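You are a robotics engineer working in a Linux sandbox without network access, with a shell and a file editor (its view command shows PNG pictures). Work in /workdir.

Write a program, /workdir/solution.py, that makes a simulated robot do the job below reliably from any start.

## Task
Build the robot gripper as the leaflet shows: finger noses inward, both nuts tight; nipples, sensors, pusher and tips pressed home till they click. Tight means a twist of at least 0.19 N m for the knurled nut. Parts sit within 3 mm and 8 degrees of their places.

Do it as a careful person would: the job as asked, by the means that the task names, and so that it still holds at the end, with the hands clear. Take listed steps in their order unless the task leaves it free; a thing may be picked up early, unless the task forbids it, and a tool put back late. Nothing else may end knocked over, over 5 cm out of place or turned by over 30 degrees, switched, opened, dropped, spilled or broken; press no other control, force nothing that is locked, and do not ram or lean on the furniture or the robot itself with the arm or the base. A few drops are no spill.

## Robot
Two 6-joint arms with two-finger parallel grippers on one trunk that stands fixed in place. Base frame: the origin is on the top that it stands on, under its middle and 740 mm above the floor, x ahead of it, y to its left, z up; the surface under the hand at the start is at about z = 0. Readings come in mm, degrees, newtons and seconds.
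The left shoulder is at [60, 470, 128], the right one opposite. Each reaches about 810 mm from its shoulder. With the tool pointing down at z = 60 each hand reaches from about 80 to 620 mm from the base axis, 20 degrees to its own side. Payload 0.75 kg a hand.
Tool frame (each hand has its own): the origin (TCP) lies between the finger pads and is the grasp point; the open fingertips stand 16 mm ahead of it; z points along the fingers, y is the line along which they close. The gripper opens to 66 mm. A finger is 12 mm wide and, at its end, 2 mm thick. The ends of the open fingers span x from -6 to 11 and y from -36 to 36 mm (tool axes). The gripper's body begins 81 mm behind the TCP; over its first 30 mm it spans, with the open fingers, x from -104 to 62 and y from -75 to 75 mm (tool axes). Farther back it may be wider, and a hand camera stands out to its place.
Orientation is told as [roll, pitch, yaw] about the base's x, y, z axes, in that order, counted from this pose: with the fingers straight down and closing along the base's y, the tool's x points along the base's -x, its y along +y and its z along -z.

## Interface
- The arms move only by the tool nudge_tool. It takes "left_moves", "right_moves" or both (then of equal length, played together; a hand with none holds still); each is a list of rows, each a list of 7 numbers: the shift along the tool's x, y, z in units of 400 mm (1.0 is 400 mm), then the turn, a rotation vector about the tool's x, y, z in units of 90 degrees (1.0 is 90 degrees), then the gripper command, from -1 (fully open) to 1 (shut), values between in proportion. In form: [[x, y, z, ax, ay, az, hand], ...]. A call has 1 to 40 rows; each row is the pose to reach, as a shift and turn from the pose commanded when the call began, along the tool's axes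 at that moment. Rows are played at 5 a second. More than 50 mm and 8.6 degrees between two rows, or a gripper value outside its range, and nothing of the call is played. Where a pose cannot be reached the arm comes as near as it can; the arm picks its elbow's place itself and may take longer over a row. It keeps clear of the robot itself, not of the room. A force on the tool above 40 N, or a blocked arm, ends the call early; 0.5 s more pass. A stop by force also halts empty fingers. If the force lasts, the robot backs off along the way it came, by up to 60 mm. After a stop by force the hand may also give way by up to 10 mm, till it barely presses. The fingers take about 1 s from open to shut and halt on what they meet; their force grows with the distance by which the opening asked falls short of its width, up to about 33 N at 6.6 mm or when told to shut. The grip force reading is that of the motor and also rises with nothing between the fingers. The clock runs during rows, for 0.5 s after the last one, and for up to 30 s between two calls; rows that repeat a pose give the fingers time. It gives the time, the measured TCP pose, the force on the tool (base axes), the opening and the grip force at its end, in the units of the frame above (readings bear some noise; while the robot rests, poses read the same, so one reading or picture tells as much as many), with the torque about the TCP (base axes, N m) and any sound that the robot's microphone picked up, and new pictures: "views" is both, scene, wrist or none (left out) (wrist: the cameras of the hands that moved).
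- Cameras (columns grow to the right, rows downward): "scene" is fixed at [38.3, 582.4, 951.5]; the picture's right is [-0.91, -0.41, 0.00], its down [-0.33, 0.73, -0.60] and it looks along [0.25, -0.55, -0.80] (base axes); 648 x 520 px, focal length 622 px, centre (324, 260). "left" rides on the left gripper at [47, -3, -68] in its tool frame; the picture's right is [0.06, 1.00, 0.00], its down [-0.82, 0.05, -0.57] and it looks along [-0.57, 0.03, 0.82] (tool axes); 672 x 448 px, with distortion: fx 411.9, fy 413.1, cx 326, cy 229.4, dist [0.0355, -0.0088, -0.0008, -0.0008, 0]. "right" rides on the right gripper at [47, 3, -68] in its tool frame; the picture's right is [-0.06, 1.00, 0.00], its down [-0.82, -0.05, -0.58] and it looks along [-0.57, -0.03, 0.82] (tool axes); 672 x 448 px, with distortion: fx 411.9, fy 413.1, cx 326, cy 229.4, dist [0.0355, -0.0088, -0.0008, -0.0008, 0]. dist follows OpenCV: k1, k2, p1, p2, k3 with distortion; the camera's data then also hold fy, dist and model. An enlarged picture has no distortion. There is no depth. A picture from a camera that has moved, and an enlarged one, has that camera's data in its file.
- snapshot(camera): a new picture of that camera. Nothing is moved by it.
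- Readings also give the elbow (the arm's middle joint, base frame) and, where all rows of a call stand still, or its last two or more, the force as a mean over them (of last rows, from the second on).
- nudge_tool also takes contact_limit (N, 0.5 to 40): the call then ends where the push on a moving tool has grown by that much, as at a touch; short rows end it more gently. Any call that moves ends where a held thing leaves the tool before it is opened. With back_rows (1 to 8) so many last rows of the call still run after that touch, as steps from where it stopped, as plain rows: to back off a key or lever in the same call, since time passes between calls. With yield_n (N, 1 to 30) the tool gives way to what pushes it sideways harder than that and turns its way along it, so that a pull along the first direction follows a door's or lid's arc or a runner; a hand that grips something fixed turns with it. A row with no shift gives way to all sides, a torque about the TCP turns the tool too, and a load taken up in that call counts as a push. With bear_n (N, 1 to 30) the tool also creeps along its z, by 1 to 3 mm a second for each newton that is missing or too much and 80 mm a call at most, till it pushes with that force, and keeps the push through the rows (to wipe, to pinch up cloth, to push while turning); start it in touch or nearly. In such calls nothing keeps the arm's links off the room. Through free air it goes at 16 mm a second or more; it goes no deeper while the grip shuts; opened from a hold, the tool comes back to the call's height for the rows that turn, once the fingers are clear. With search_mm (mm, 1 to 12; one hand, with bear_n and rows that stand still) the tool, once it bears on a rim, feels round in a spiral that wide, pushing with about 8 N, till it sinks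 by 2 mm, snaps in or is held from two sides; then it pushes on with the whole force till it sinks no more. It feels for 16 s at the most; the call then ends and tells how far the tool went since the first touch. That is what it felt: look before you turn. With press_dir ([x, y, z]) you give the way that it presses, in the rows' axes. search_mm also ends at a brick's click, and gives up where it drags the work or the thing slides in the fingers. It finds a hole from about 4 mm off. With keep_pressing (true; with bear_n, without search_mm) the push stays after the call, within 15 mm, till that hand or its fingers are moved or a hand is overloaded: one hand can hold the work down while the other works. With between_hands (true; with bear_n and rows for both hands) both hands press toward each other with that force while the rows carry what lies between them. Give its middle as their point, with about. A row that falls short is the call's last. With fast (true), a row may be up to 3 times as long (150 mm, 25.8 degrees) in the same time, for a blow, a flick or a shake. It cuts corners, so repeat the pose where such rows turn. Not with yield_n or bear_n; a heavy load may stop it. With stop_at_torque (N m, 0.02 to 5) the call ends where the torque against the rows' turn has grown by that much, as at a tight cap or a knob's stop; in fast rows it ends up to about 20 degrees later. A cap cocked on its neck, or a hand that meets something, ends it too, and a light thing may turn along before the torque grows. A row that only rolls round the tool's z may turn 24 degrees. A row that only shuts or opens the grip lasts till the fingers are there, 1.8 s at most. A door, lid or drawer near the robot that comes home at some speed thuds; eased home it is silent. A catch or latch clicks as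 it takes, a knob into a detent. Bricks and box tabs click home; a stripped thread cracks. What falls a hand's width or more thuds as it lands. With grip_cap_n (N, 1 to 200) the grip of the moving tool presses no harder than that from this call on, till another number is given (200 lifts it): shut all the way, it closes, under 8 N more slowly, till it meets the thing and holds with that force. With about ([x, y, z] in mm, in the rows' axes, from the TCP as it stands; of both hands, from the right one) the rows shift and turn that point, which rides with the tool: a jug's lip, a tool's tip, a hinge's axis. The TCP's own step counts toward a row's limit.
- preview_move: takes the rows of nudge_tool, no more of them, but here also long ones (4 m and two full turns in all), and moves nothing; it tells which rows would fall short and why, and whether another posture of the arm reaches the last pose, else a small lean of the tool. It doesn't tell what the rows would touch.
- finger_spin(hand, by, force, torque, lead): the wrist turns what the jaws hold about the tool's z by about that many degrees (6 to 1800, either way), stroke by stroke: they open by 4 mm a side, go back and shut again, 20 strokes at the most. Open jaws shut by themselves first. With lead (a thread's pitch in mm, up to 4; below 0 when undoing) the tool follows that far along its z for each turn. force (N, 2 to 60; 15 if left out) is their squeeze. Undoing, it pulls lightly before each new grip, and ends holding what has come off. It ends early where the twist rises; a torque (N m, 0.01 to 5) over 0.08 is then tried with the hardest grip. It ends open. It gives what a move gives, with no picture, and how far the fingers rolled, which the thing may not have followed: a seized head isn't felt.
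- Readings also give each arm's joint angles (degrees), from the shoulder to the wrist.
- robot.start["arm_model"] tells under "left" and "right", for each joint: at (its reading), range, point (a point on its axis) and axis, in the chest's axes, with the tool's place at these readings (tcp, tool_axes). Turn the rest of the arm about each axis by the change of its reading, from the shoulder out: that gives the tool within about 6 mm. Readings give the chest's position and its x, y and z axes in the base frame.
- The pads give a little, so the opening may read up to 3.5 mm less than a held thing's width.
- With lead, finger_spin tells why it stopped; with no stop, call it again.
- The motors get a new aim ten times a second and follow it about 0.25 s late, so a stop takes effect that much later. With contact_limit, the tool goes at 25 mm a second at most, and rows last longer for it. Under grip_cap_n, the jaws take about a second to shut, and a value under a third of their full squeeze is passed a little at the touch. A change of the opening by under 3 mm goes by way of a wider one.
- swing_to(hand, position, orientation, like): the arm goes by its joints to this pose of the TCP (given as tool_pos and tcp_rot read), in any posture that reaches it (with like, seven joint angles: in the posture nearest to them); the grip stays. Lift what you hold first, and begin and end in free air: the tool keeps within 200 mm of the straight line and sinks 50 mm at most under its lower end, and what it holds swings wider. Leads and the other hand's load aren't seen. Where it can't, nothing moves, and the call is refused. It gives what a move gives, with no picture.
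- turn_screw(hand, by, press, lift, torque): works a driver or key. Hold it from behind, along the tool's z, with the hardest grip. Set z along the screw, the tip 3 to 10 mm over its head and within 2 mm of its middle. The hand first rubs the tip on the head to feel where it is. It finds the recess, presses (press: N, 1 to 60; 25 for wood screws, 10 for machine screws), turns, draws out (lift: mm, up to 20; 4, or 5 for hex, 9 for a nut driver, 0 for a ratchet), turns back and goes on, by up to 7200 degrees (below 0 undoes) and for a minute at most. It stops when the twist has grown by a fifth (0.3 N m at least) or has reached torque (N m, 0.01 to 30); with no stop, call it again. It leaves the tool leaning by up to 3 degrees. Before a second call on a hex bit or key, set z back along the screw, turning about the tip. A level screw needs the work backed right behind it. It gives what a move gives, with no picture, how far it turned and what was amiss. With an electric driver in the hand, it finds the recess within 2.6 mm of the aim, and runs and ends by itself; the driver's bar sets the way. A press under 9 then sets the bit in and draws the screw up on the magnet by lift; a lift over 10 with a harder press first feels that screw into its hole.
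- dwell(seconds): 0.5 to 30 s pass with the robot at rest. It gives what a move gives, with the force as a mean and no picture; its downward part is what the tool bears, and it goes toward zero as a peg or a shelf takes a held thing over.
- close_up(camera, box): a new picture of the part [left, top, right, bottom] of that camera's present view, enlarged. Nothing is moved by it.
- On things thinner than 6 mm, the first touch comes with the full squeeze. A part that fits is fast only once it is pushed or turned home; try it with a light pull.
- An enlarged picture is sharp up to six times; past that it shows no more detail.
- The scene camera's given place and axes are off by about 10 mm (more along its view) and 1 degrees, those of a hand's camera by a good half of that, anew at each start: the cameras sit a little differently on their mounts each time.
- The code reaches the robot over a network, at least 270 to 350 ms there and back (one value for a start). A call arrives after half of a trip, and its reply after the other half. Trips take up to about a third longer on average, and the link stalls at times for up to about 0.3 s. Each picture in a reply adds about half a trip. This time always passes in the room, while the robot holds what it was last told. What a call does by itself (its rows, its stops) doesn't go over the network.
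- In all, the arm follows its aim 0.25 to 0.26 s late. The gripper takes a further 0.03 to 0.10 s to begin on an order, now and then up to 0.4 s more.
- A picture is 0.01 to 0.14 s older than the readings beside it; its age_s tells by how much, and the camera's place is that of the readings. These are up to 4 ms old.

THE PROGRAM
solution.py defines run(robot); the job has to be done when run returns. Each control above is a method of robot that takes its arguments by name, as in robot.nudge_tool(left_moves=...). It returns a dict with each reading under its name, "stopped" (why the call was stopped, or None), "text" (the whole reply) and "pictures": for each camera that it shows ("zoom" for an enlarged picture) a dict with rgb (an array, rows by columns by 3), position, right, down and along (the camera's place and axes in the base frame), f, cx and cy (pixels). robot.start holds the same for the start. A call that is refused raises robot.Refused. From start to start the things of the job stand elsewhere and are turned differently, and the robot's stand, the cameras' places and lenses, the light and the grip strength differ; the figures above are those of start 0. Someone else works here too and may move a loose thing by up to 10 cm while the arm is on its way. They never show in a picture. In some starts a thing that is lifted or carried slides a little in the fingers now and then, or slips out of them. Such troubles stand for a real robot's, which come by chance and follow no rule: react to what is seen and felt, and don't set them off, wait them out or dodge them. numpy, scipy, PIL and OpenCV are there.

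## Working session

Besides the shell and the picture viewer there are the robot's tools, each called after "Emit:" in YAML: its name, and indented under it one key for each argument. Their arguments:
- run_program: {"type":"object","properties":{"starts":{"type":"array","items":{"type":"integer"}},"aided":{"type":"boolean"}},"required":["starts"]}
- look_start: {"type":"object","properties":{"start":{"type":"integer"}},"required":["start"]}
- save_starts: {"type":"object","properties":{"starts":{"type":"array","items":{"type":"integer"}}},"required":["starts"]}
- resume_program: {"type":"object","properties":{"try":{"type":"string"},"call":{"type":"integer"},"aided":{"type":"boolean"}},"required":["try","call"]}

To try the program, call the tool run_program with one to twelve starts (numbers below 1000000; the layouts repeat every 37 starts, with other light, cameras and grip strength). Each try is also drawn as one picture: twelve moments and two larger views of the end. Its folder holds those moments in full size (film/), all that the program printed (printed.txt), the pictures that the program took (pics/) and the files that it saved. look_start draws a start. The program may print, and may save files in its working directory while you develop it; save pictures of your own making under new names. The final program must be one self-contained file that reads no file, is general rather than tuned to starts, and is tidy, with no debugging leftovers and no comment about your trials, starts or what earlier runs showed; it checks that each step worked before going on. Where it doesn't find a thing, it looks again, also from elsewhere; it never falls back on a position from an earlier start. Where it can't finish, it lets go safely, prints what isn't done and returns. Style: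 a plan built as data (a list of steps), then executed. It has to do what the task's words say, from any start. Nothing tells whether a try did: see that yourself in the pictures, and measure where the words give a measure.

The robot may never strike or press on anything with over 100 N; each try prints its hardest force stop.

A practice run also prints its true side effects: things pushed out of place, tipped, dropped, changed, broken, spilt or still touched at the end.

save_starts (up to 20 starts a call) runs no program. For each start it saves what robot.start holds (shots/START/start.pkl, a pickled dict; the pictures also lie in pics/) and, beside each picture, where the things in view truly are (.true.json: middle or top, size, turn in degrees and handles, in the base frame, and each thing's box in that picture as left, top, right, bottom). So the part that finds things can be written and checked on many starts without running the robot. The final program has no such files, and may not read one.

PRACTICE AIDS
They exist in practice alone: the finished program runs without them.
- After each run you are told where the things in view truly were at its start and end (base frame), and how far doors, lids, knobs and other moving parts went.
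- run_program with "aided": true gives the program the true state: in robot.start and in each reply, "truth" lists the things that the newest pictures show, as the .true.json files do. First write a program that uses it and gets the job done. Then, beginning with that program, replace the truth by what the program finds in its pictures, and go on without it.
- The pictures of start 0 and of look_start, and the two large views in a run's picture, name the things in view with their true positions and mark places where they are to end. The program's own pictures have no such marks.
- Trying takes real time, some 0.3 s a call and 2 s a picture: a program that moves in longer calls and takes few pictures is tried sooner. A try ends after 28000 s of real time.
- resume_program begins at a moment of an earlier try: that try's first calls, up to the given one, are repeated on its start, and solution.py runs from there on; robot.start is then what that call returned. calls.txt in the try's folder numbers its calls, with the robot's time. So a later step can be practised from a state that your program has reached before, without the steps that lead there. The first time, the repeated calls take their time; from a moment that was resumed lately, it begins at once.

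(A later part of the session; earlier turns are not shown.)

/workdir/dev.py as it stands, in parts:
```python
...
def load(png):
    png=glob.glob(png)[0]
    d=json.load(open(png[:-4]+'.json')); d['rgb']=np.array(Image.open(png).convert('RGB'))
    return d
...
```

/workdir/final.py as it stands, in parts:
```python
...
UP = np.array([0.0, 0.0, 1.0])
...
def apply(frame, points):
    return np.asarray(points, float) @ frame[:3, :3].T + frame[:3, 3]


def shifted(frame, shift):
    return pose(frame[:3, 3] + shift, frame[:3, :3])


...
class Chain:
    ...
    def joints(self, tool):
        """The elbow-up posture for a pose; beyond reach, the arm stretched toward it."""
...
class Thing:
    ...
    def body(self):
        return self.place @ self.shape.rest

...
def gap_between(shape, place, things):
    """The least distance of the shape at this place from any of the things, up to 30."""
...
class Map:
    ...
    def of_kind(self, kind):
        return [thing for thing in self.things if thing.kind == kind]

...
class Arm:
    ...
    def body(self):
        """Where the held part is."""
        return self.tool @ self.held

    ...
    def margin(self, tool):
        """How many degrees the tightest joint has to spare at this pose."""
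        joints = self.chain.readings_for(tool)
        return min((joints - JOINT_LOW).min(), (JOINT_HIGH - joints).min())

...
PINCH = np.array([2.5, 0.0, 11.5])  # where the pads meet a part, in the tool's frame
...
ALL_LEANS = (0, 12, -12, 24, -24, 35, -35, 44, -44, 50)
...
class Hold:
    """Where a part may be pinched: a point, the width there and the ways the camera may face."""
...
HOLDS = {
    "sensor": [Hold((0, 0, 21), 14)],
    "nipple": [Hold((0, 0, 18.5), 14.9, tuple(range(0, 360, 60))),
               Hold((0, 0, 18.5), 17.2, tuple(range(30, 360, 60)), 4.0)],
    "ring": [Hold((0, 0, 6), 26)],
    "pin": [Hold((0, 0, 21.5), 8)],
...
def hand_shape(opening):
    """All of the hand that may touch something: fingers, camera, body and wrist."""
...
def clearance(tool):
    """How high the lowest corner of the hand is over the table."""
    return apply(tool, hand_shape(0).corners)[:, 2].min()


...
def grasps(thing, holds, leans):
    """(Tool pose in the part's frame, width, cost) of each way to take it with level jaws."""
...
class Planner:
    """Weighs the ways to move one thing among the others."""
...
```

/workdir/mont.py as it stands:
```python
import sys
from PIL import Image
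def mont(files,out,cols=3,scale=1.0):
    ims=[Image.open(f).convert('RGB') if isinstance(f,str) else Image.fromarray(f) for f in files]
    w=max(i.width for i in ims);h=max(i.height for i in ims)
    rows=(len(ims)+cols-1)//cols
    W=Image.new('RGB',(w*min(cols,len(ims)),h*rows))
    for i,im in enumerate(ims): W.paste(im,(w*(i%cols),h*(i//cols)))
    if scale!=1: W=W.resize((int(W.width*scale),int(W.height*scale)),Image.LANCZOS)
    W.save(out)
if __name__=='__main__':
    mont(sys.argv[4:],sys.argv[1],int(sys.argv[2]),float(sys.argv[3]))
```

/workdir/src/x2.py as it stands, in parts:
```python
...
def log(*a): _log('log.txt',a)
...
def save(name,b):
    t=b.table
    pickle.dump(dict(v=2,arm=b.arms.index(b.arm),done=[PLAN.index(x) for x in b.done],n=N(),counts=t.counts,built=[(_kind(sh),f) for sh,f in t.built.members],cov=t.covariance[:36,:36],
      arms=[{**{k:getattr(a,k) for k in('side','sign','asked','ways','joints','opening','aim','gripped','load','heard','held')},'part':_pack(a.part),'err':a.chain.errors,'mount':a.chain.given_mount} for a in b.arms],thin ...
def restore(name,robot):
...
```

View /tmp/a.png

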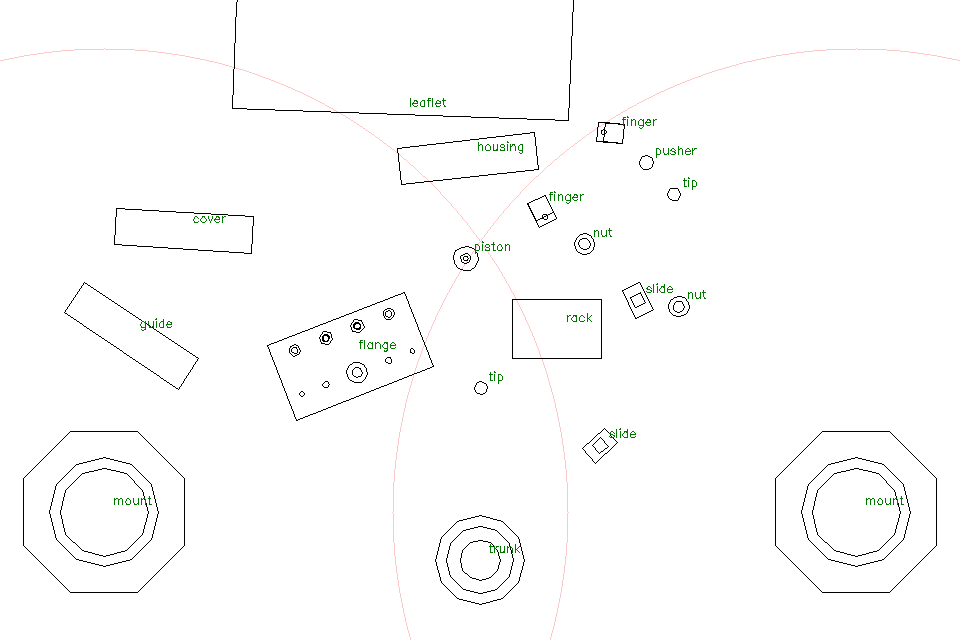

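```bash
cd /workdir && cat src/b_parts.py src/d_kin.py
```

```text
# ---------------------------------------------------------------- the parts

STUD_X, DOWEL_X, SLIDE_X, STACK_Y, PORT_Y = 74, 42, 33, 22, -32
FLANGE_TOP, STUD_TOP = 14, 74
FINGER_PIN_X = 12.3


def pair(x, y=0):
    return [(-x, y), (x, y)]


def flange_shape():
    shape = Shape().prism(rectangle(184, 100), 0.2, FLANGE_TOP - 0.2)
    shape.holes(4.15, FLANGE_TOP - 0.2, pair(21, PORT_Y) + pair(63, PORT_Y) + pair(DOWEL_X, STACK_Y))
    for x, y in pair(STUD_X, STACK_Y):
        shape.lathe([(2.9, FLANGE_TOP), (2.9, STUD_TOP - 1.2), (1.8, STUD_TOP)], x, y)
    return shape.lathe([(6, FLANGE_TOP), (6, 20.8), (4.9, 21.9)], 0, STACK_Y)


def plate_shape(height, bore, window=None):
    shape = Shape().prism(rectangle(172, 46), 0, height)
    shape.holes(3.55, height, pair(STUD_X)).holes(bore, height, [(0, 0)])
    if window is None:
        return shape.holes(4.4, height, pair(DOWEL_X))
    for x, y in pair(SLIDE_X):
        shape.loop(rectangle(*window, x, y), height)
    return shape


def finger_shape():
    shape = Shape().prism(rectangle(24, 24), 0, 30.3).loop(rectangle(24, 24), 15.5)
    shape.loop(rectangle(15, 15), 0)
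    shape.prism(rectangle(32.7, 24, 4.35), 30.3, 39.9)
    return shape.lathe([(3, 40), (3, 47), (2, 48)], FINGER_PIN_X)


def leaflet_shape():
    shape = Shape()
    face = np.array([(0, -210, 0), (0, 210, 0), (130, 210, 282), (130, -210, 282)], float)
    shape.lines += zip(face, np.roll(face, 1, 0))
    return shape.solid(np.r_[face, face[:2] + (195, 0, 0)])


SHAPES = {
    "leaflet": leaflet_shape(),
    "trunk": Shape().lathe([(56, 0), (56, 40), (42, 40), (42, 100), (25, 100), (25, 600)]),
    "mount": Shape().prism(polygon(109, 16)[1::2], 0, 9).lathe([(68, 9), (68, 82), (55, 82), (55, 160)]),
    "flange": flange_shape(),
    "rack": Shape().prism(rectangle(111.7, 73.7), 0, 16).holes(
        4.1, 16, list(itertools.product((-38, 0, 38), (-19, 19)))),
    "housing": plate_shape(24, 15.9),
    "guide": plate_shape(14, 7.05, (39.7, 25.6)),
    "cover": plate_shape(8.7, 7.05, (26, 16.2)),
    "sensor": Shape().lathe([(3, 0), (4, 1), (4, 10), (7, 10), (7, 27), (6, 28), (4, 28), (4, 35),
                             (3, 36)]),
    "nipple": Shape().lathe([(3, 0), (3.95, 1), (3.95, 10)]).prism(polygon(8.6, 6), 10, 22).lathe(
        [(3.5, 22), (3.5, 26), (4.6, 26), (3.2, 33)]),
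    "ring": Shape().lathe([(13, 0), (13, 10), (6.5, 10)]),
    "pin": Shape().lathe([(3, 0), (4, 1), (4, 28.5), (2.55, 30)]),
    "piston": Shape().lathe([(15.5, 0.3), (15.5, 2.7), (15.5, 5.8), (15.5, 11), (6, 11), (6, 38.5),
                             (4.7, 39.9), (3, 39.9), (3, 47), (2, 48)]),
    "slide": Shape().prism(rectangle(38, 24), 0, 8.7).prism(rectangle(14.1, 14.1), 8.7, 34.4).prism(
        rectangle(14.1, 14.1), 34.4, 35.9, rectangle(11.1, 11.1)),
    "pusher": Shape().lathe([(3.2, 0), (9, 0), (9, 12.9), (7, 14.9)]),
    "nut": Shape().lathe([(3.25, 0), (7, 0), (7, 6), (13, 6), (13, 18), (3.25, 18)]),
    "finger": finger_shape(),
    "tip": Shape().lathe([(3.2, 0), (8, 0), (8, 18.1), (6, 20.1)]),
}

SYMMETRY = {"flange": 360, "leaflet": 360, "finger": 360, "rack": 180, "housing": 180, "guide": 180,
            "cover": 180, "slide": 180, "nipple": 60}
LARGE = {"flange": 1, "rack": 1, "housing": 1, "guide": 1, "cover": 1}
SMALL = {"sensor": 2, "nipple": 2, "ring": 1, "pin": 2, "piston": 1, "slide": 2, "pusher": 1,
         "nut": 2, "finger": 2, "tip": 2}
TINTS = {"housing": (0.11, 1.0), "guide": (-0.4, -0.6), "nipple": (0.22, 0.7), "sensor": (-0.45, 0.3),
         "ring": (0.5, 0.55), "tip": (0.9, 0.0)}
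WEIGHTS = {"housing": 4.5, "guide": 2.5, "cover": 1.7, "slide": 0.8, "finger": 0.7}  # newtons


@cache
def rests(kind):
    """The part's shapes as it may come to rest on the table, the upright one first."""
    shape, found = SHAPES[kind], {}
    corners = shape.corners - shape.centre_of_mass
    rocked = unit(at_height(polygon(0.4, 12), 1))
    for down in ConvexHull(corners).equations[:, :3]:
        steady = (corners @ turn_onto(UP, down) @ rocked.T).max(0).min() > (corners @ down).max()
        if steady and down[2] > -0.99 and (kind != "ring" or down[2] < 0.99):
            if shape.is_round:
                down = np.array([length(down[:2]), 0, down[2]])
            side = round(np.degrees(np.arctan2(down[1], down[0] + 1e-6))) % SYMMETRY.get(kind, 360)
            found.setdefault((round(down[2], 2), side), down)
    return [shape] + [tipped(shape, down) for down in found.values()]

# ---------------------------------------------------------------- arm kinematics

TOOL_DOWN = np.diag([-1.0, 1.0, -1.0])
UPPER_ARM = np.array([59.55, 0.0, 300.0])
FOREARM = 300.0
HAND = 199.7
JOINT_AXES = np.array([(0, 0, 1), (0, 1, 0), (0, 1, 0), (0, 0, 1), (0, 1, 0), (0, 0, 1)], float)
LINKS = np.array([(0, 0, 0), UPPER_ARM, (0, 0, FOREARM), (0, 0, 0), (0, 0, 0), (0, 0, HAND)])
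JOINT_LOW = np.array([-150, -90, 22, -100, 12, -171])
JOINT_HIGH = np.array([150, 67, 168, 100, 122, 171])


def tool_rotation(yaw, lean=0.0):
    """The tool pointing down, its camera looking along yaw, its fingers leaning that way."""
    return turn((0, 0, yaw)) @ turn((0, -lean, 0)) @ TOOL_DOWN


class Chain:
    """The six joints of one arm."""

    def __init__(self, shoulder):
        self.shoulder = np.asarray(shoulder, float)

    def walk(self, joints):
        """The tool's pose, and a point on each joint's axis with that axis."""
        rotation, point, points, axes = np.eye(3), self.shoulder, [], []
        for angle, axis, link in zip(joints, JOINT_AXES, LINKS):
            points.append(point)
            axes.append(rotation @ axis)
            rotation = rotation @ turn(axis * angle)
            point = point + rotation @ link
        return pose(point, rotation), np.array(points), np.array(axes)

    def tool(self, joints):
        return self.walk(joints)[0]

    def levers(self, joints):
        """Each joint's torque (N m) for a force of one newton on the tool, by base axis."""
        tool, points, axes = self.walk(joints)
        return np.cross(axes, tool[:3, 3] - points) / 1000

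    def joints(self, tool):
        """The elbow-up posture for a pose; beyond reach, the arm stretched toward it."""
        wrist = tool[:3, 3] - HAND * tool[:3, 2] - self.shoulder
        upper, bend = length(UPPER_ARM), np.arctan2(UPPER_ARM[0], UPPER_ARM[2])
        elbow = np.arccos(np.clip((wrist @ wrist - upper ** 2 - FOREARM ** 2)
                                  / (2 * upper * FOREARM), -1, 1))
        lift = (np.arctan2(length(wrist[:2]), wrist[2])
                - np.arctan2(FOREARM * np.sin(elbow), upper + FOREARM * np.cos(elbow)))
        arm = np.degrees([np.arctan2(wrist[1], wrist[0]), lift - bend, elbow + bend])
        rest = turn((0, -arm[1] - arm[2], 0)) @ turn((0, 0, -arm[0])) @ tool[:3, :3]
        return np.r_[arm, np.degrees([np.arctan2(rest[1, 2], rest[0, 2]),
                                      np.arccos(np.clip(rest[2, 2], -1, 1)),
                                      np.arctan2(rest[2, 1], -rest[2, 0])])]

    def weight(self, joints):
        """The torque (N m) that the arm's own weight puts on each joint."""
        tool, points, axes = self.walk(joints)
        torques = np.zeros(6)
        for centre, mass, carriers in (((points[1] + points[2]) / 2, 0.8, 2),
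                                       ((points[2] + points[3]) / 2, 0.7, 3),
                                       (points[3] + 90 * tool[:3, 2], 0.9, 6)):
            torques[:carriers] -= np.cross(axes, centre - points)[:carriers, 2] * mass * 9.81e-3
        return torques


def jaws_shape(opening):
    """The gripper's fingers in the tool's frame, with the edges that outline them to the camera."""
    blade = np.array([(-25.7, 6.6, -50), (-1.9, -0.08, 15.47), (8.11, -0.08, 15.47),
                      (8.11, 1.53, 15.47), (14.15, 15.12, -15), (21.1, 30.7, -50),
                      (-1.9, 1.53, 15.47), (-25.7, 30.7, -50), (21.1, 6.6, -50)])
    root = np.array([(x, y, z) for x, z in ((16, -30), (26, -46), (-20, -30), (26, -55))
                     for y in (12, 70)])
    shape = Shape()
    for side in (1, -1):
        corners = (blade + (0, opening / 2, 0)) * (1, side, 1)
        shape.lines += zip(corners[:4], corners[1:5])
        shape.solid(corners).solid((root + (0, opening / 2, 0)) * (1, side, 1))
    return shape


class TrueChain(Chain):
    """An arm with the errors that its readings do not show.

    These are six joint offsets, the give of four joints under weight, the sideways offset of the
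    last joint, and the twist of the camera on its mount.
    """

    DOUBTS = np.r_[1.5, [3.0] * 5, 0.1, 0.2, 0.3, 0.3, 1.5, 1.5, 4, 5, 7, 0.5, 0.5, 0.5]

    def __init__(self, shoulder, mount):
        super().__init__(shoulder)
        self.given_mount = mount
        self.errors = np.zeros(len(self.DOUBTS))

    @property
    def mount(self):
        return nudged(self.given_mount, self.errors[12:])

    def _bent(self, joints):
        return self.errors[:6] + np.r_[0, self.errors[6:10], 0] * self.weight(joints)

    def _offset(self, roll):
        return turn((0, 0, -roll)) @ np.r_[self.errors[10:12], 0]

    def true_tool(self, joints):
        """Where the tool is at these readings."""
        true = joints + self._bent(joints)
        return self.tool(true) @ pose(self._offset(true[5]))

    def readings_for(self, tool):
        """What the joints read when the tool truly is at this pose."""
        true = self.joints(tool @ pose(-self._offset(self.joints(tool)[5])))
        return true - self._bent(true - self._bent(true - self._bent(true)))

    def camera(self, joints):
        return self.true_tool(joints) @ self.mount

    def camera_slopes(self, joints):
        """The camera's twist for one unit of each error."""
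        true = joints + self._bent(joints)
        _, points, axes = self.walk(true)
        turns = retell(self.camera(joints)) @ np.c_[np.cross(points, axes) * RAD, axes].T
        aside = retell(flat_pose(0, 0, 0, true[5]) @ self.mount)[:, :2]
        return np.c_[turns, (turns * self.weight(joints))[:, 1:5], aside, np.eye(6)]
```

```bash
cd /workdir && cat > q.py <<'E'
from dev import *
b=restore('runs/056_start53/e355.pkl',None)
th=b.table.of_kind('housing')[0]
pl=Planner(b.table,th)
for arm in b.arms:
  for g,w,c in grasps(th,HOLDS['housing']+[Hold((x,0,16),46,(0,180)) for x in (-60,60)],ALL_LEANS):
    t=th.body@g
    j=arm.chain.joints(t)
    if j[2]>22: print(arm.side,apply(g,PINCH).round(),round(c*12),j.round(),round(arm.margin(t)),round(arm.margin(shifted(t,UP*40))),round(gap_between(hand_shape(60),t,pl.obstacles),1),round(clearance(t),1))
E
python3 q.py; ls runs/056_start53 runs/056_start53/film | grep -v pkl | head -30; python3 -c "
from PIL import Image
import glob
f=sorted(glob.glob('/workdir/runs/056_start53/film/*'))
print([ (x.split('/')[-1],Image.open(x).size) for x in f])"
```

```text
left [ 0. -0. 16.] 24 [-41.  53.  47. -18.  63.  49.] 14 16 1.5 10.1
left [ 0. -0. 16.] 24 [ -40.   52.   49.  -18.   62. -131.] 15 17 1.3 10.6
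left [-0. -0. 16.] 35 [-38.  47.  62. -32.  50.  62.] 19 22 -1.0 9.5
left [ 0. -0. 16.] 35 [ -38.   47.   63.  -33.   49. -117.] 20 23 -1.7 10.2
left [ 0.  0. 16.] 44 [-36.  45.  70. -48.  43.  77.] 21 25 -3.4 9.2
left [ 0. -0. 16.] 44 [ -36.   45.   71.  -49.   43. -101.] 22 25 -4.4 9.3
left [ 0. -0. 16.] 50 [-35.  45.  74. -61.  41.  90.] 22 26 -5.2 6.4
left [-60.  -0.  16.] 0 [-42.  60.  30.   0.  90.  41.] 7 -11 6.2 12.0
left [-60.   0.  16.] 0 [ -42.   58.   34.    0.   88. -139.] 9 1 6.9 12.0
left [-60.   0.  16.] 12 [-39.  48.  53.  -9.  70.  46.] 18 20 9.4 11.0
left [-60.  -0.  16.] 12 [ -39.   47.   55.   -9.   69. -133.] 19 21 9.6 11.2
left [-60.   0.  16.] 24 [-36.  42.  67. -21.  55.  57.] 25 27 9.7 10.1
left [-60.   0.  16.] 24 [ -36.   42.   69.  -22.   55. -122.] 25 28 9.5 10.6
left [-60.   0.  16.] 35 [-33.  39.  77. -38.  46.  73.] 28 31 7.2 9.5
left [-60.  -0.  16.] 35 [ -33.   39.   78.  -38.   46. -106.] 28 31 6.5 10.2
left [-60.   0.  16.] 44 [-31.  38.  83. -55.  43.  89.] 28 32 4.8 9.2
left [-60.  -0.  16.] 44 [-31.  38.  84. -55.  42. -90.] 28 32 3.8 9.3
left [-60.  -0.  16.] 50 [-30.  39.  86. -67.  42. 101.] 28 32 3.0 6.4
left [60. -0. 16.] 35 [-42.  61.  36. -26.  59.  50.] 6 7 -9.2 9.5
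left [60. -0. 16.] 35 [ -42.   59.   39.  -27.   57. -129.] 7 9 -9.9 10.2
left [60.  0. 16.] 44 [-41.  55.  50. -40.  47.  64.] 11 14 -11.7 9.2
left [60. -0. 16.] 44 [ -40.   55.   52.  -41.   46. -115.] 12 15 -12.6 9.3
left [60. -0. 16.] 50 [-40.  54.  57. -52.  42.  76.] 13 16 -13.4 6.4
right [ 0.  0. 16.] 35 [ 39.  59.  39.  32.  65. -67.] 8 9 -12.1 9.5
right [ 0.  0. 16.] 35 [ 38.  58.  41.  33.  64. 112.] 8 10 -13.9 10.2
right [ 0. -0. 16.] 44 [ 37.  56.  49.  45.  58. -79.] 11 14 -15.2 9.2
right [ 0.  0. 16.] 44 [ 36.  55.  51.  45.  58. 100.] 11 14 -17.1 9.3
right [ 0.  0. 16.] 50 [ 35.  55.  54.  54.  56. -87.] 12 15 -17.2 6.4
right [-60.  -0.  16.] 44 [ 41.  69.  23.  39.  65. 115.] -3 -11 -8.9 9.3
right [-60.   0.  16.] 50 [ 40.  66.  33.  48.  59. -73.] 1 3 -9.0 6.4
right [60. -0. 16.] 12 [ 40.  63.  25.  10.  86. -56.] 1 -11 -12.9 11.0
right [60.  0. 16.] 12 [ 40.  61.  29.  10.  84. 123.] 5 -11 -14.0 11.2
right [60.  0. 16.] 24 [ 37.  53.  46.  22.  69. -66.] 13 15 -16.6 10.1
right [60. -0. 16.] 24 [ 36.  53.  48.  22.  69. 114.] 14 16 -18.1 10.6
right [60. -0. 16.] 35 [ 34.  50.  57.  36.  61. -77.] 17 20 -20.3 9.5
right [60.  0. 16.] 35 [ 33.  49.  58.  36.  61. 102.] 17 20 -22.1 10.2
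right [60.  0. 16.] 44 [ 31.  49.  63.  48.  58. -89.] 18 21 -23.4 9.2
right [60. -0. 16.] 44 [31. 49. 64. 49. 57. 91.] 18 21 -24.6 9.3
right [60.  0. 16.] 50 [ 30.  49.  66.  57.  57. -96.] 18 21 -23.5 6.4
runs/056_start53:
calls.txt
film
film.png
log.txt
log2.txt
pics
printed.txt
solution.py

runs/056_start53/film:
00_0s.png
01_36s.png
02_67s.png
03_103s.png
04_189s.png
05_262s.png
06_325s.png
07_450s.png
08_616s.png
09_803s.png
10_891s.png
11_995s.png
[('00_0s.png', (640, 400)), ('01_36s.png', (640, 400)), ('02_67s.png', (640, 400)), ('03_103s.png', (640, 400)), ('04_189s.png', (640, 400)), ('05_262s.png', (640, 400)), ('06_325s.png', (640, 400)), ('07_450s.png', (640, 400)), ('08_616s.png', (640, 400)), ('09_803s.png', (640, 400)), ('10_891s.png', (640, 400)), ('11_995s.png', (640, 400))]
```

```bash
cd /workdir && cat > q.py <<'E'
from dev import *
d=load('start0/pics/000_scene.png')
s=pickle.load(open('shots/0/start.pkl','rb'))
im=s['pictures']['scene']['rgb']
print(im.shape)
a=cv2.resize(im,None,fx=1.5,fy=1.5,interpolation=cv2.INTER_CUBIC)
b=np.array(Image.open('runs/056_start53/film/05_262s.png').convert('RGB'))
c=np.array(Image.open('runs/056_start53/film/07_450s.png').convert('RGB'))
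r=np.vstack([b,c])[:780]
Image.fromarray(np.hstack([a,r])).save('/tmp/a.png')
E
python3 q.py
```

```text
(520, 648, 3)
```

View /tmp/a.png

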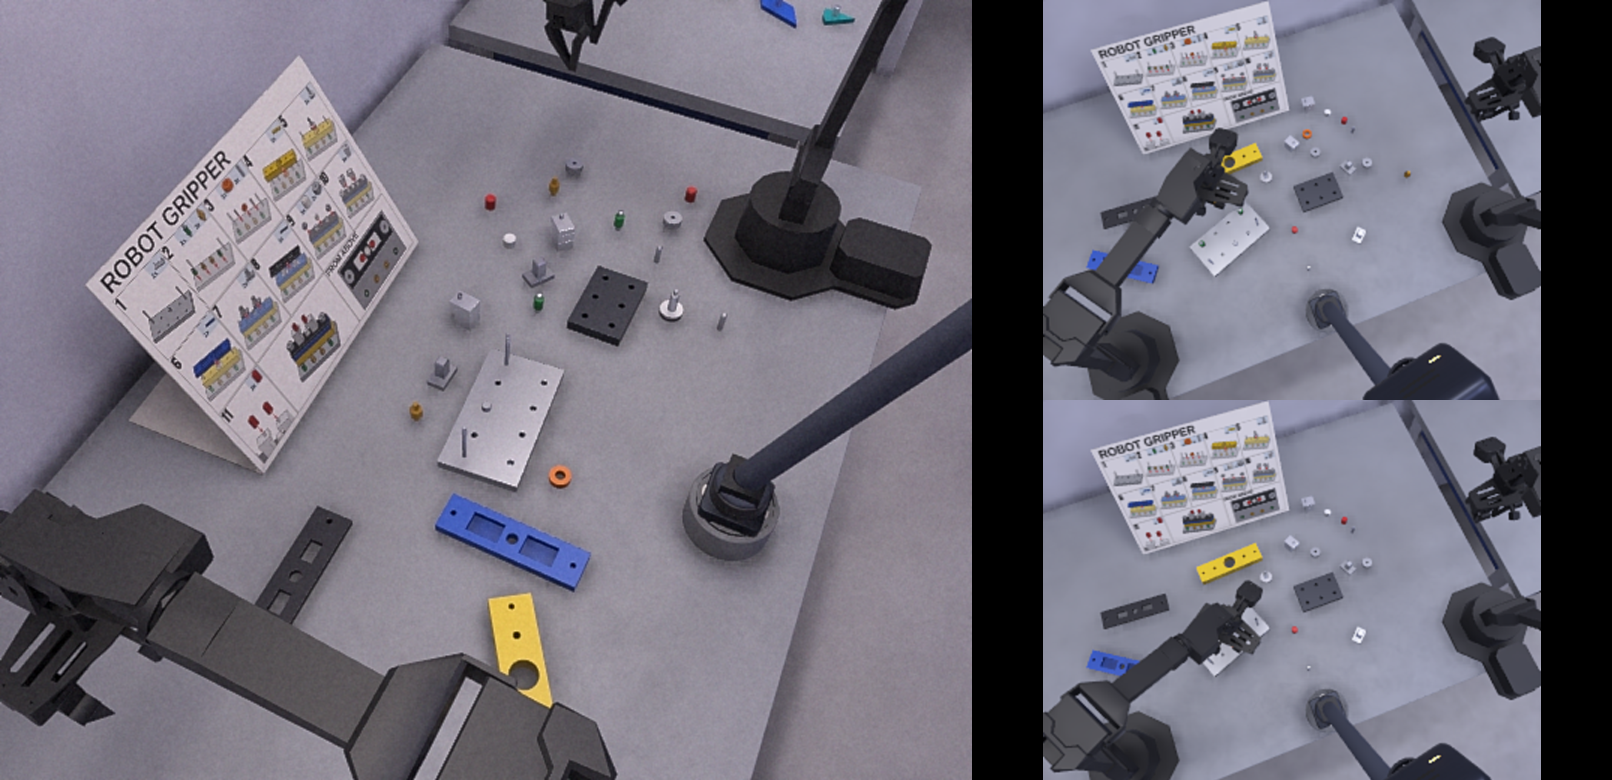

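```bash
cd /workdir && sed -n 1,273p src/a_geom.py | grep -n "def \|^class " | head -60; grep -n "def prism" -A16 src/a_geom.py; grep -n "def gap_between" -A16 src/*.py; ls runs/*/pics/*scene*.png | wc -l; ls runs/*/pics/*scene*.png | head -40 | tr '\n' ' '
```

```text
23:def turn(vector):
28:def turn_vector(matrix):
32:def pose(position=(0, 0, 0), rotation=None):
40:def flat_pose(x, y, z=0.0, yaw=0.0):
44:def inverse(frame):
48:def apply(frame, points):
52:def shifted(frame, shift):
56:def nudged(frame, twist):
61:def twist_between(first, second):
66:def retell(frame):
74:def spread(*deviations):
79:def yaw_of(frame):
83:def levelled(frame, height=0.0):
87:def lean_of(frame):
91:def length(vectors):
95:def unit(vectors):
99:def turn_onto(first, second):
109:def polygon(radius, corners, x=0.0, y=0.0):
114:def rectangle(size_x, size_y, x=0.0, y=0.0):
118:def at_height(outline, z):
122:def moved_edges(frame, rows):
127:class Shape:
132:    def __init__(self):
140:    def rest(self):
145:    def is_round(self):
148:    def solid(self, corners, planes=None):
158:    def loop(self, outline, z):
163:    def prism(self, outline, low, high, top=None):
170:    def lathe(self, profile, x=0.0, y=0.0):
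180:    def holes(self, radius, z, places):
184:    def distances(self, points):
188:    def hides(self, points, eye, grow=-0.12):
207:    def _along(lines, spacing):
217:    def _own_creases(self, spacing):
225:    def _own_outlines(self, eye, spacing):
238:    def creases(self, spacing):
244:    def edges(self, eye, spacing):
253:    def centre_of_mass(self):
259:def group(members):
269:def tipped(shape, down):
163:    def prism(self, outline, low, high, top=None):
164-        top = outline if top is None else top
165-        self.lines += zip(at_height(outline, low), at_height(top, high))
166-        if top is outline:
167-            self.loop(outline, low)
168-        return self.loop(top, high).solid(np.r_[at_height(outline, low), at_height(top, high)])
169-
170-    def lathe(self, profile, x=0.0, y=0.0):
171-        """A turned body, from its (radius, height) pairs."""
172-        self.circles += [(x, y, z, r) for r, z in profile]
173-        for (r0, z0), (r1, z1) in zip(profile, profile[1:]):
174-            if z1 > z0:
175-                self.cones.append((x, y, r0, z0, r1, z1))
176-                self.solid(np.r_[at_height(polygon(r0, 12, x, y), z0),
177-                                 at_height(polygon(r1, 12, x, y), z1)])
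178-        return self
179-
src/e_world.py:31:def gap_between(shape, place, things):
src/e_world.py-32-    """The least distance of the shape at this place from any of the things, up to 30."""
src/e_world.py-33-    gap, back, corners = 30.0, inverse(place), apply(place, shape.corners)
src/e_world.py-34-    for thing in things:
src/e_world.py-35-        middle = apply(thing.place, thing.shape.middle)
src/e_world.py-36-        if shape.distances(apply(back, [middle]))[0] - thing.shape.radius < gap:
src/e_world.py-37-            edges = apply(back @ thing.place, thing.shape.creases(4.0)[:, :3])
src/e_world.py-38-            gap = min(gap, shape.distances(edges).min(), thing.distances(corners).min())
src/e_world.py-39-    return gap
src/e_world.py-40-
src/e_world.py-41-
src/e_world.py-42-class Shot(Picture):
src/e_world.py-43-    """A picture of a hand camera, with the readings that go with it."""
src/e_world.py-44-
src/e_world.py-45-    def __init__(self, data, chain, joints, opening):
src/e_world.py-46-        super().__init__(data)
src/e_world.py-47-        self.chain, self.joints = chain, joints
179
runs/002_start4/pics/000_scene.png runs/002_start4/pics/003_scene.png runs/003_start4/pics/000_scene.png runs/004_start4/pics/000_scene.png runs/004_start4/pics/019_scene.png runs/005_start4/pics/000_scene.png runs/006_start1/pics/000_scene.png runs/006_start6/pics/000_scene.png runs/007_start13/pics/000_scene.png runs/007_start13/pics/083_scene.png runs/007_start5/pics/000_scene.png runs/007_start5/pics/085_scene.png runs/008_start1/pics/000_scene.png runs/008_start1/pics/076_scene.png runs/008_start10/pics/000_scene.png runs/008_start10/pics/076_scene.png runs/008_start18/pics/000_scene.png runs/008_start18/pics/076_scene.png runs/008_start19/pics/000_scene.png runs/008_start19/pics/076_scene.png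 runs/008_start6/pics/000_scene.png runs/008_start6/pics/076_scene.png runs/008_start7/pics/000_scene.png runs/008_start7/pics/076_scene.png runs/009_start10/pics/000_scene.png runs/009_start10/pics/003_scene.png runs/009_start19/pics/000_scene.png runs/009_start19/pics/003_scene.png runs/009_start6/pics/000_scene.png runs/009_start6/pics/003_scene.png runs/010_start10/pics/000_scene.png runs/010_start10/pics/003_scene.png runs/010_start19/pics/000_scene.png runs/010_start19/pics/003_scene.png runs/013_start10/pics/170_scene.png runs/014_start10/pics/180_scene.png runs/015_start10/pics/082_scene.png runs/034_start1/pics/000_scene.png runs/034_start1/pics/003_scene.png runs/034_start10/pics/000_scene.png 
```

```bash
cd /workdir && sed -n '/STEP 17/,/STEP 20/p' runs/056_start55/log.txt | cut -c1-170 | head -150
```

```text
=== STEP 17 tighten nut try 1 call 409 t 818.2
## 411 tighten left -138.1881473564164 141.8118526435836 [ -56. 27. 78. 0. 75. -140.]
415 stack 0.72 0.69 526 [-0.55 1.76 -0.91 0.23 -0.05 1.27]
415 seated nut 0.89 115 [ 0.56 -0.6 7.1 0.2 0.1 0.01]
miss [ -2.38 0.51 -33.86]
418 l at part miss [ 0.3 -0.4 0.7] [-0.4 0.3 0.1] F [-0.8, -0.5, 3.2] open 39.5
420 l ran 280 0.10 pos [329.5 75. 92. ] F [-1.5, -1.5, 4.7] open 24.5
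420 wrung []
422 stack 0.62 0.58 668 [ 0.77 0.86 -0.64 0. -0.09 0.28]
422 seated nut 0.81 165 [-0.42 0.14 6.48 -0.12 -0.02 -0. ]
miss [ 0.48 -3.34 4.93]
425 l at part miss [ 0.6 -0.4 -0.4] [-0.2 0.4 0.2] F [-0.4, -0.1, 2.2] open 40.5
427 l ran 279 0.15 pos [329.7 74.4 90.8] F [0.1, -2.6, 6.1] open 25.0
427 wrung []
429 TRUTH odd piston [323. -2. 48.] yaw 125.0 tilt 0
429 TRUTH odd pusher [323. -2. 72.] yaw -21.0 tilt 0
429 stack 0.64 0.59 689 [-0.01 -0.63 -0.97 -0.15 -0.1 -0.19]
429 seated nut 0.86 165 [-0.34 0.07 5.92 -0.05 -0.04 0. ]
miss [ 0.05 -0.79 3.65]
431 l ran 279 0.12 pos [329.6 74.6 87.4] F [-0.3, -1.5, 1.2] open 25.0
431 wrung []
433 stack 0.61 0.54 695 [-0.43 -1.52 -0.81 -0.31 -0.02 -0.97]
433 seated nut 0.83 165 [-0.4 -0.03 5.09 -0.01 -0.12 0. ]
miss [-1.1 -0.53 4.02]
436 l at part miss [0.3 0.3 0. ] [-0.2 0.2 0.2] F [0.1, -0.8, 2.4] open 40.0
438 l ran 279 0.13 pos [329.5 74.9 89.3] F [0.9, -2.3, 5.2] open 24.5
438 wrung []
440 stack 0.63 0.58 689 [ 0.17 1.87 -1.13 -0.08 -0.08 1.2 ]
440 seated nut 0.81 166 [-0.31 0.19 4.49 0.09 -0.05 0.01]
miss [ 1.35 -1.29 2.51]
443 l at part miss [-0.2 0.7 -1.4] [-0.4 0.2 -0.1] F [0.4, -1.1, 2.8] open 39.5
445 l ran 278 0.16 pos [326.2 76.7 86.7] F [-0.8, -1.2, 5.8] open 24.5
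445 wrung []
447 stack 0.64 0.6 699 [-1.54 -1.26 -1.56 -0.34 0.18 0.5 ]
447 seated nut 0.81 165 [-0.24 -0.07 3.93 0. -0.11 0. ]
miss [-0.47 0.23 3.78]
449 l ran 279 0.09 pos [327.6 76.2 85. ] F [1.7, -4.8, 2.4] open 25.0
449 wrung []
451 stack 0.65 0.63 699 [-0.16 -0.93 -1.64 -0.44 0.15 -0.57]
451 seated nut 0.83 166 [-0.25 -0. 3.32 0.06 -0.11 0.01]
miss [-0.35 0.07 4.42]
454 l at part miss [ 0.7 1.2 -0.7] [0. 0.1 0.3] F [0.3, -1.6, 2.8] open 40.0
456 l ran 279 0.18 pos [325.3 77.9 84.8] F [1.4, -5.2, 7.4] open 25.0
456 wrung []
458 stack 0.64 0.63 657 [-0.88 -0.42 -1.37 -0.43 0.23 0.41]
458 seated nut 0.84 165 [-0.33 -0.04 2.51 0.08 -0.18 0.01]
miss [-0.66 -2.71 4.43]
461 l at part miss [ 0.2 0.3 -0.8] [-0.3 0.6 0.2] F [-1.5, 0.8, 1.3] open 40.0
463 l ran 279 0.43 pos [328.5 77.2 86.1] F [0.5, -2.4, 0.6] open 24.5
463 wrung []
465 stack 0.59 0.55 682 [ 0.44 0.12 -0.95 -0.2 0.03 0.2 ]
465 seated nut 0.83 166 [-0.53 0.04 1.35 -0.03 -0.13 0.01]
miss [-0.23 -1.18 2.86]
!! 467 stopped in row 9 (left hand): the held thing left the tool; the commanded pose is now the measured one [327.87 75.69 85.42] 954.9
=== STEP 17 tighten nut try 2 call 467 t 954.9
471 TRUTH odd flange [289. 9. 37.] yaw -85.0 tilt 0
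471 TRUTH odd pin [307. 53. 18.] yaw 18.0 tilt 0
471 TRUTH odd ring [311. 11. 19.] yaw -10.0 tilt 0
471 TRUTH odd housing [310. 11. 26.] yaw -85.0 tilt 0
471 TRUTH odd piston [310. 11. 48.] yaw 133.0 tilt 0
471 TRUTH odd guide [311. 11. 45.] yaw 95.0 tilt 0
471 TRUTH odd slide [308. 44. 60.] yaw -84.0 tilt 0
471 TRUTH odd slide [314. -22. 60.] yaw 96.0 tilt 0
471 TRUTH odd cover [310. 11. 56.] yaw 95.0 tilt 0
471 TRUTH odd nipple [256. 27. 21.] yaw 95.0 tilt 0
471 TRUTH odd nipple [259. -15. 21.] yaw 35.0 tilt 0
471 TRUTH odd sensor [263. -57. 22.] yaw -147.0 tilt 0
471 TRUTH odd sensor [252. 69. 22.] yaw 60.0 tilt 0
471 TRUTH odd nut [304. 85. 70.] yaw -79.0 tilt 0
471 TRUTH odd pusher [310. 11. 72.] yaw -13.0 tilt 0
forget flange [304. 3.] [0.33 0.26]
477 looked round [] [('nut', array([ 150., -345.]), 0), ('flange', array([294., 10.]), 0)]
## 477 tighten left -138.19319798911786 141.80680201088214 [ -57. 23. 85. 0. 72. -140.]
481 stack 0.7 0.68 510 [-1.07 -1.29 -1.14 -0.17 0.01 -0.38]
481 seated nut 0.87 116 [ 0.11 0.01 1.54 -0.02 0.04 -0.01]
miss [ -1.02 3.67 -42.61]
484 l at part miss [-0.5 0.2 -2. ] [ 0.2 -0.4 -0.3] F [-0.6, 3.0, 1.5] open 39.5
!! 486 stopped in row 10 (left hand): the held thing left the tool; the commanded pose is now the measured one [300.64 77.93 85.32] 1017.9
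=== STEP 17 tighten nut try 3 call 486 t 1017.9
490 TRUTH odd flange [280. 21. 37.] yaw -79.0 tilt 0
490 TRUTH odd pin [293. 66. 18.] yaw 23.0 tilt 0
490 TRUTH odd ring [301. 25. 19.] yaw -5.0 tilt 0
490 TRUTH odd housing [300. 25. 26.] yaw -79.0 tilt 0
490 TRUTH odd piston [300. 24. 48.] yaw 138.0 tilt 0
490 TRUTH odd guide [300. 25. 45.] yaw 101.0 tilt 0
490 TRUTH odd slide [295. 57. 60.] yaw -79.0 tilt 0
490 TRUTH odd slide [307. -7. 60.] yaw 101.0 tilt 0
490 TRUTH odd cover [300. 25. 56.] yaw 101.0 tilt 0
490 TRUTH odd nipple [244. 35. 21.] yaw 100.0 tilt 0
490 TRUTH odd nipple [252. -6. 21.] yaw 40.0 tilt 0
490 TRUTH odd sensor [260. -47. 22.] yaw -141.0 tilt 0
490 TRUTH odd sensor [236. 77. 22.] yaw 66.0 tilt 0
490 TRUTH odd nut [287. 98. 70.] yaw -77.0 tilt 0
490 TRUTH odd pusher [300. 24. 72.] yaw -8.0 tilt 0
forget flange [292. 11.] [0.33 0.27 0.23]
496 looked round [] [('nut', array([ 150., -345.]), 0), ('flange', array([283., 21.]), 0)]
## 496 tighten left -138.19808189521552 141.80191810478445 [ -58. 19. 91. 0. 70. -140.]
500 stack 0.72 0.66 512 [-1.59 -0.91 -1.44 -0.19 -0.04 -0.36]
500 seated nut 0.88 115 [ 0.17 0.05 1.74 0.02 0.07 -0. ]
miss [ -0.54 2.59 -39.07]
503 l at part miss [0.1 1.1 0.1] [-0.4 0.1 -0.2] F [-0.6, -0.8, 2.3] open 39.8
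!! 505 stopped in row 8 (left hand): the held thing left the tool; the commanded pose is now the measured one [295.14 98.33 87.01] 1059.3
=== STEP 17 tighten nut try 4 call 505 t 1059.3
509 TRUTH odd flange [270. 30. 37.] yaw -74.0 tilt 0
509 TRUTH odd pin [279. 76. 18.] yaw 28.0 tilt 0
509 TRUTH odd ring [291. 35. 19.] yaw 0.0 tilt 0
509 TRUTH odd housing [290. 36. 26.] yaw -74.0 tilt 0
509 TRUTH odd piston [290. 35. 48.] yaw 143.0 tilt 0
509 TRUTH odd guide [290. 35. 45.] yaw 106.0 tilt 0
509 TRUTH odd slide [282. 67. 60.] yaw -74.0 tilt 0
509 TRUTH odd slide [299. 4. 60.] yaw 106.0 tilt 0
509 TRUTH odd cover [290. 36. 56.] yaw 106.0 tilt 0
509 TRUTH odd nipple [233. 41. 21.] yaw 105.0 tilt 0
509 TRUTH odd nipple [245. 1. 21.] yaw 45.0 tilt 0
509 TRUTH odd sensor [256. -40. 22.] yaw -136.0 tilt 0
509 TRUTH odd sensor [222. 82. 22.] yaw 71.0 tilt 0
509 TRUTH odd nut [271. 107. 70.] yaw -72.0 tilt 0
509 TRUTH odd pusher [290. 35. 72.] yaw -3.0 tilt 0
forget flange [282. 23.] [0.34 0.3 0.29]
515 looked round [] [('nut', array([ 150., -345.]), 0), ('flange', array([273., 30.]), 0)]
## 515 tighten left -138.20244808832194 141.79755191167806 [ -59. 16. 95. 0. 68. -140.]
519 stack 0.7 0.63 527 [-1.87 -0.9 -1.5 -0.08 0.08 -0.43]
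519 seated nut 0.89 115 [ 0.16 -0.05 1.98 0.01 0.07 -0.01]
miss [ -0.29 2.93 -40.21]
522 l at part miss [-0.7 -0.4 -0.3] [-0. 0. -0.] F [0.7, -0.2, 2.7] open 39.8
!! 524 stopped in row 15 (left hand): the held thing left the tool; the commanded pose is now the measured one [286.24 117.24 85.77] 1100.6
=== STEP 17 tighten nut try 5 call 524 t 1100.6
534 looked round [] [('nut', array([ 150., -345.]), 0), ('flange', array([272., 32.]), 0)]
## 534 tighten left -138.2029324093094 141.7970675906906 [ -59. 16. 96. 0. 68. -140.]
538 stack 0.69 0.63 487 [ 0.68 -1.37 -1.69 -0.08 0.07 0.86]
538 seated nut 0.84 114 [ 0.19 -0.05 2.19 -0.01 0.1 -0.01]
miss [ -2.42 0.79 -39.52]
541 l at part miss [-0.5 0.6 -0.8] [ 0.2 -0.2 -0.1] F [1.8, -0.2, 3.2] open 39.5
!! 543 stopped in row 13 (left hand): the held thing left the tool; the commanded pose is now the measured one [281.49 120.52 85.94] 1137.6
=== STEP 17 tighten nut try 6 call 543 t 1137.6
553 looked round [] [('nut', array([ 150., -345.]), 0), ('flange', array([271., 31.]), 0)]
## 553 tighten left -138.20301113664627 141.79698886335376 [ -60. 16. 96. 0. 68. -140.]
557 stack 0.67 0.65 438 [ 2.37 -0.2 -1.53 -0.04 -0.02 -0.7 ]
557 seated nut 0.88 114 [-0.01 0.04 1.94 0.01 -0.01 -0.01]
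miss [ 1.75 -2.35 -40.6 ]
560 l at part miss [ 0.8 -0.3 0.9] [ 0.1 0.1 -0. ] F [0.2, -1.0, 2.8] open 40.0
!! 562 stopped in row 8 (left hand): the held thing left the tool; the commanded pose is now the measured one [263.1 106.15 86.09] 1173.4
=== STEP 17 tighten nut try 7 call 562 t 1173.4
566 TRUTH odd pin [285. 69. 18.] yaw 26.0 tilt 0
566 TRUTH odd ring [295. 28. 19.] yaw -2.0 tilt 0
566 TRUTH odd piston [294. 28. 48.] yaw 141.0 tilt 0
566 TRUTH odd guide [294. 28. 45.] yaw 104.0 tilt 0
566 TRUTH odd slide [287. 60. 60.] yaw -76.0 tilt 0
566 TRUTH odd cover [294. 28. 56.] yaw 104.0 tilt 0
566 TRUTH odd nut [277. 100. 70.] yaw -89.0 tilt 0
```

```bash
cd /workdir && cat > q.py <<'E'
import glob,re,numpy as np
out=[]
for f in sorted(glob.glob('runs/04[56]_*/log.txt')+glob.glob('runs/05[036]_*/log.txt')):
    for blk in open(f).read().split('=== STEP')[1:]:
        if 'tighten nut try 1 ' not in blk.split('\n')[0]: continue
        tot=0;hs=[];bite=None;ran=0
        for l in blk.split('\n'):
            m=re.search(r'seated nut \S+ \d+ \[(.*?)\]',l)
            if m: hs.append(float(m[1].split()[2]))
            m=re.search(r'ran (\d+) (\S+)',l)
            if m:
                tot+=int(m[1]);ran+=int(m[1])
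                if float(m[2])>0.25 and bite is None: bite=-tot
            m=re.search(r'wrung \[(.*?)\]',l)
            if m and bite is None:
                for v in m[1].split():
                    tot+=15
                    if int(v)>=12: bite=tot;break
        out.append((f[5:-8],ran,bite,hs[0],hs[-1],blk.count('!!')))
for o in sorted(out,key=lambda o:abs(o[2] or 0)): print(*o,end=' | ')
E
python3 q.py
```

```text
045_start12 280 None 5.58 5.58 1 | 050_start24 0 None 0.0 0.0 1 | 046_start11 2141 2171 6.49 1.29 0 | 045_start8 1832 2177 5.67 1.14 0 | 050_start22 1562 2177 5.05 0.17 0 | 045_start8 1773 2178 6.38 1.7 0 | 046_start15 1953 2178 6.72 0.66 0 | 050_start22 1954 2179 5.39 0.82 0 | 053_start24 2004 2184 6.38 0.24 0 | 056_start38 2064 2184 6.44 0.28 0 | 056_start48 2169 2184 6.11 1.47 0 | 045_start13 2035 2185 6.62 1.38 0 | 045_start13 1841 2186 6.28 0.36 0 | 050_start45 1766 2186 5.58 0.07 0 | 056_start40 1841 2186 6.6 0.93 0 | 046_start1 2068 2188 6.46 0.59 0 | 056_start42 1948 2188 6.89 0.29 0 | 045_start10 1815 2190 5.57 -0.48 0 | 046_start1 1830 2190 6.13 0.93 0 | 046_start15 1920 2190 5.44 1.09 0 | 046_start6 1952 2192 6.39 0.33 0 | 053_start37 1952 2192 5.59 0.65 0 | 056_start23 1952 2192 6.51 0.23 0 | 056_start43 1998 2193 6.71 0.74 0 | 050_start54 1551 2196 5.4 0.19 0 | 046_start16 1912 2197 6.25 0.67 0 | 056_start47 1673 2198 5.89 1.18 0 | 056_start40 2109 2199 6.27 0.04 0 | 056_start43 1899 2199 6.19 0.84 0 | 056_start48 1675 2200 6.51 0.94 0 | 056_start23 2201 -2201 6.8 0.58 0 | 056_start52 2202 -2202 6.57 0.88 0 | 053_start46 1993 2203 5.76 0.01 0 | 045_start19 1919 2204 6.92 1.54 0 | 056_start55 1844 2204 5.86 0.82 0 | 053_start46 1950 2205 6.34 0.93 0 | 053_start51 1980 2205 6.36 0.04 0 | 046_start16 1908 2208 6.53 0.75 0 | 050_start50 1818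 2208 6.33 1.69 0 | 053_start39 2075 2210 6.44 1.51 0 | 053_start49 2135 2210 7.25 0.81 0 | 050_start50 1686 2211 5.76 0.49 0 | 056_start42 2211 -2211 6.6 0.89 0 | 046_start14 1673 2213 7.06 0.13 0 | 053_start37 2093 2213 6.6 1.27 0 | 045_start12 2214 -2214 6.99 1.0 0 | 050_start26 1975 2215 5.62 -0.55 0 | 053_start51 1976 2216 6.92 0.24 0 | 053_start25 1588 2218 6.05 0.22 0 | 046_start14 1859 2219 6.71 1.18 0 | 046_start18 1754 2219 6.5 0.04 0 | 045_start5 1950 2220 6.79 1.67 0 | 050_start54 1995 -2221 6.87 -0.0 0 | 053_start24 2161 -2221 6.04 0.43 0 | 056_start52 1426 2221 5.77 -0.35 0 | 050_start20 1997 2222 6.46 -0.2 0 | 050_start21 1892 2222 5.88 0.08 0 | 053_start44 2192 2222 6.85 0.37 0 | 053_start25 1788 2223 6.25 1.31 0 | 053_start41 1953 2223 6.15 0.59 0 | 050_start26 2119 2224 6.11 -0.04 0 | 046_start7 1763 2228 5.76 1.56 0 | 053_start44 2213 2228 6.12 1.19 0 | 046_start7 1974 2229 7.0 1.04 0 | 045_start10 2230 -2230 6.5 0.15 0 | 045_start19 2331 -2232 6.37 0.97 0 | 050_start21 2232 -2232 6.43 0.46 0 | 056_start55 2232 -2232 7.1 1.35 1 | 050_start20 1588 2233 5.28 -0.82 0 | 050_start24 2234 -2234 5.7 1.41 1 | 056_start47 1697 2237 5.51 -0.64 0 | 046_start11 1932 2247 6.97 1.93 0 | 056_start38 2037 2247 6.97 1.83 0 | 046_start18 2041 2251 6.26 1.14 0 | 053_start39 2181 2256 7.09 1.31 0 | 053_start41 1673 2258 5.28 -0.54 0 | 045_start5 2034 2274 6.97 1.68 0 | 053_start49 2055 2295 5.45 1.29 0 | 046_start6 1953 2388 6.4 0.71 0 | 050_start45 1715 2420 5.6 -0.49 0 | 
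```

```bash
cd /workdir && cat > q.py <<'E'
from dev import *
ims=[]
for f in ['runs/013_start10/pics/170_scene.png','runs/014_start10/pics/180_scene.png','runs/015_start10/pics/082_scene.png','runs/008_start1/pics/076_scene.png','runs/004_start4/pics/019_scene.png','runs/007_start5/pics/085_scene.png']:
    im=np.array(Image.open(f).convert('RGB')); ims.append(np.uint8(255*(im/255)**0.6))
Image.fromarray(np.vstack([np.hstack(ims[:3]),np.hstack(ims[3:])])).resize((1458,780)).save('/tmp/a.png')
E
python3 q.py
```

```text
(no output)
```

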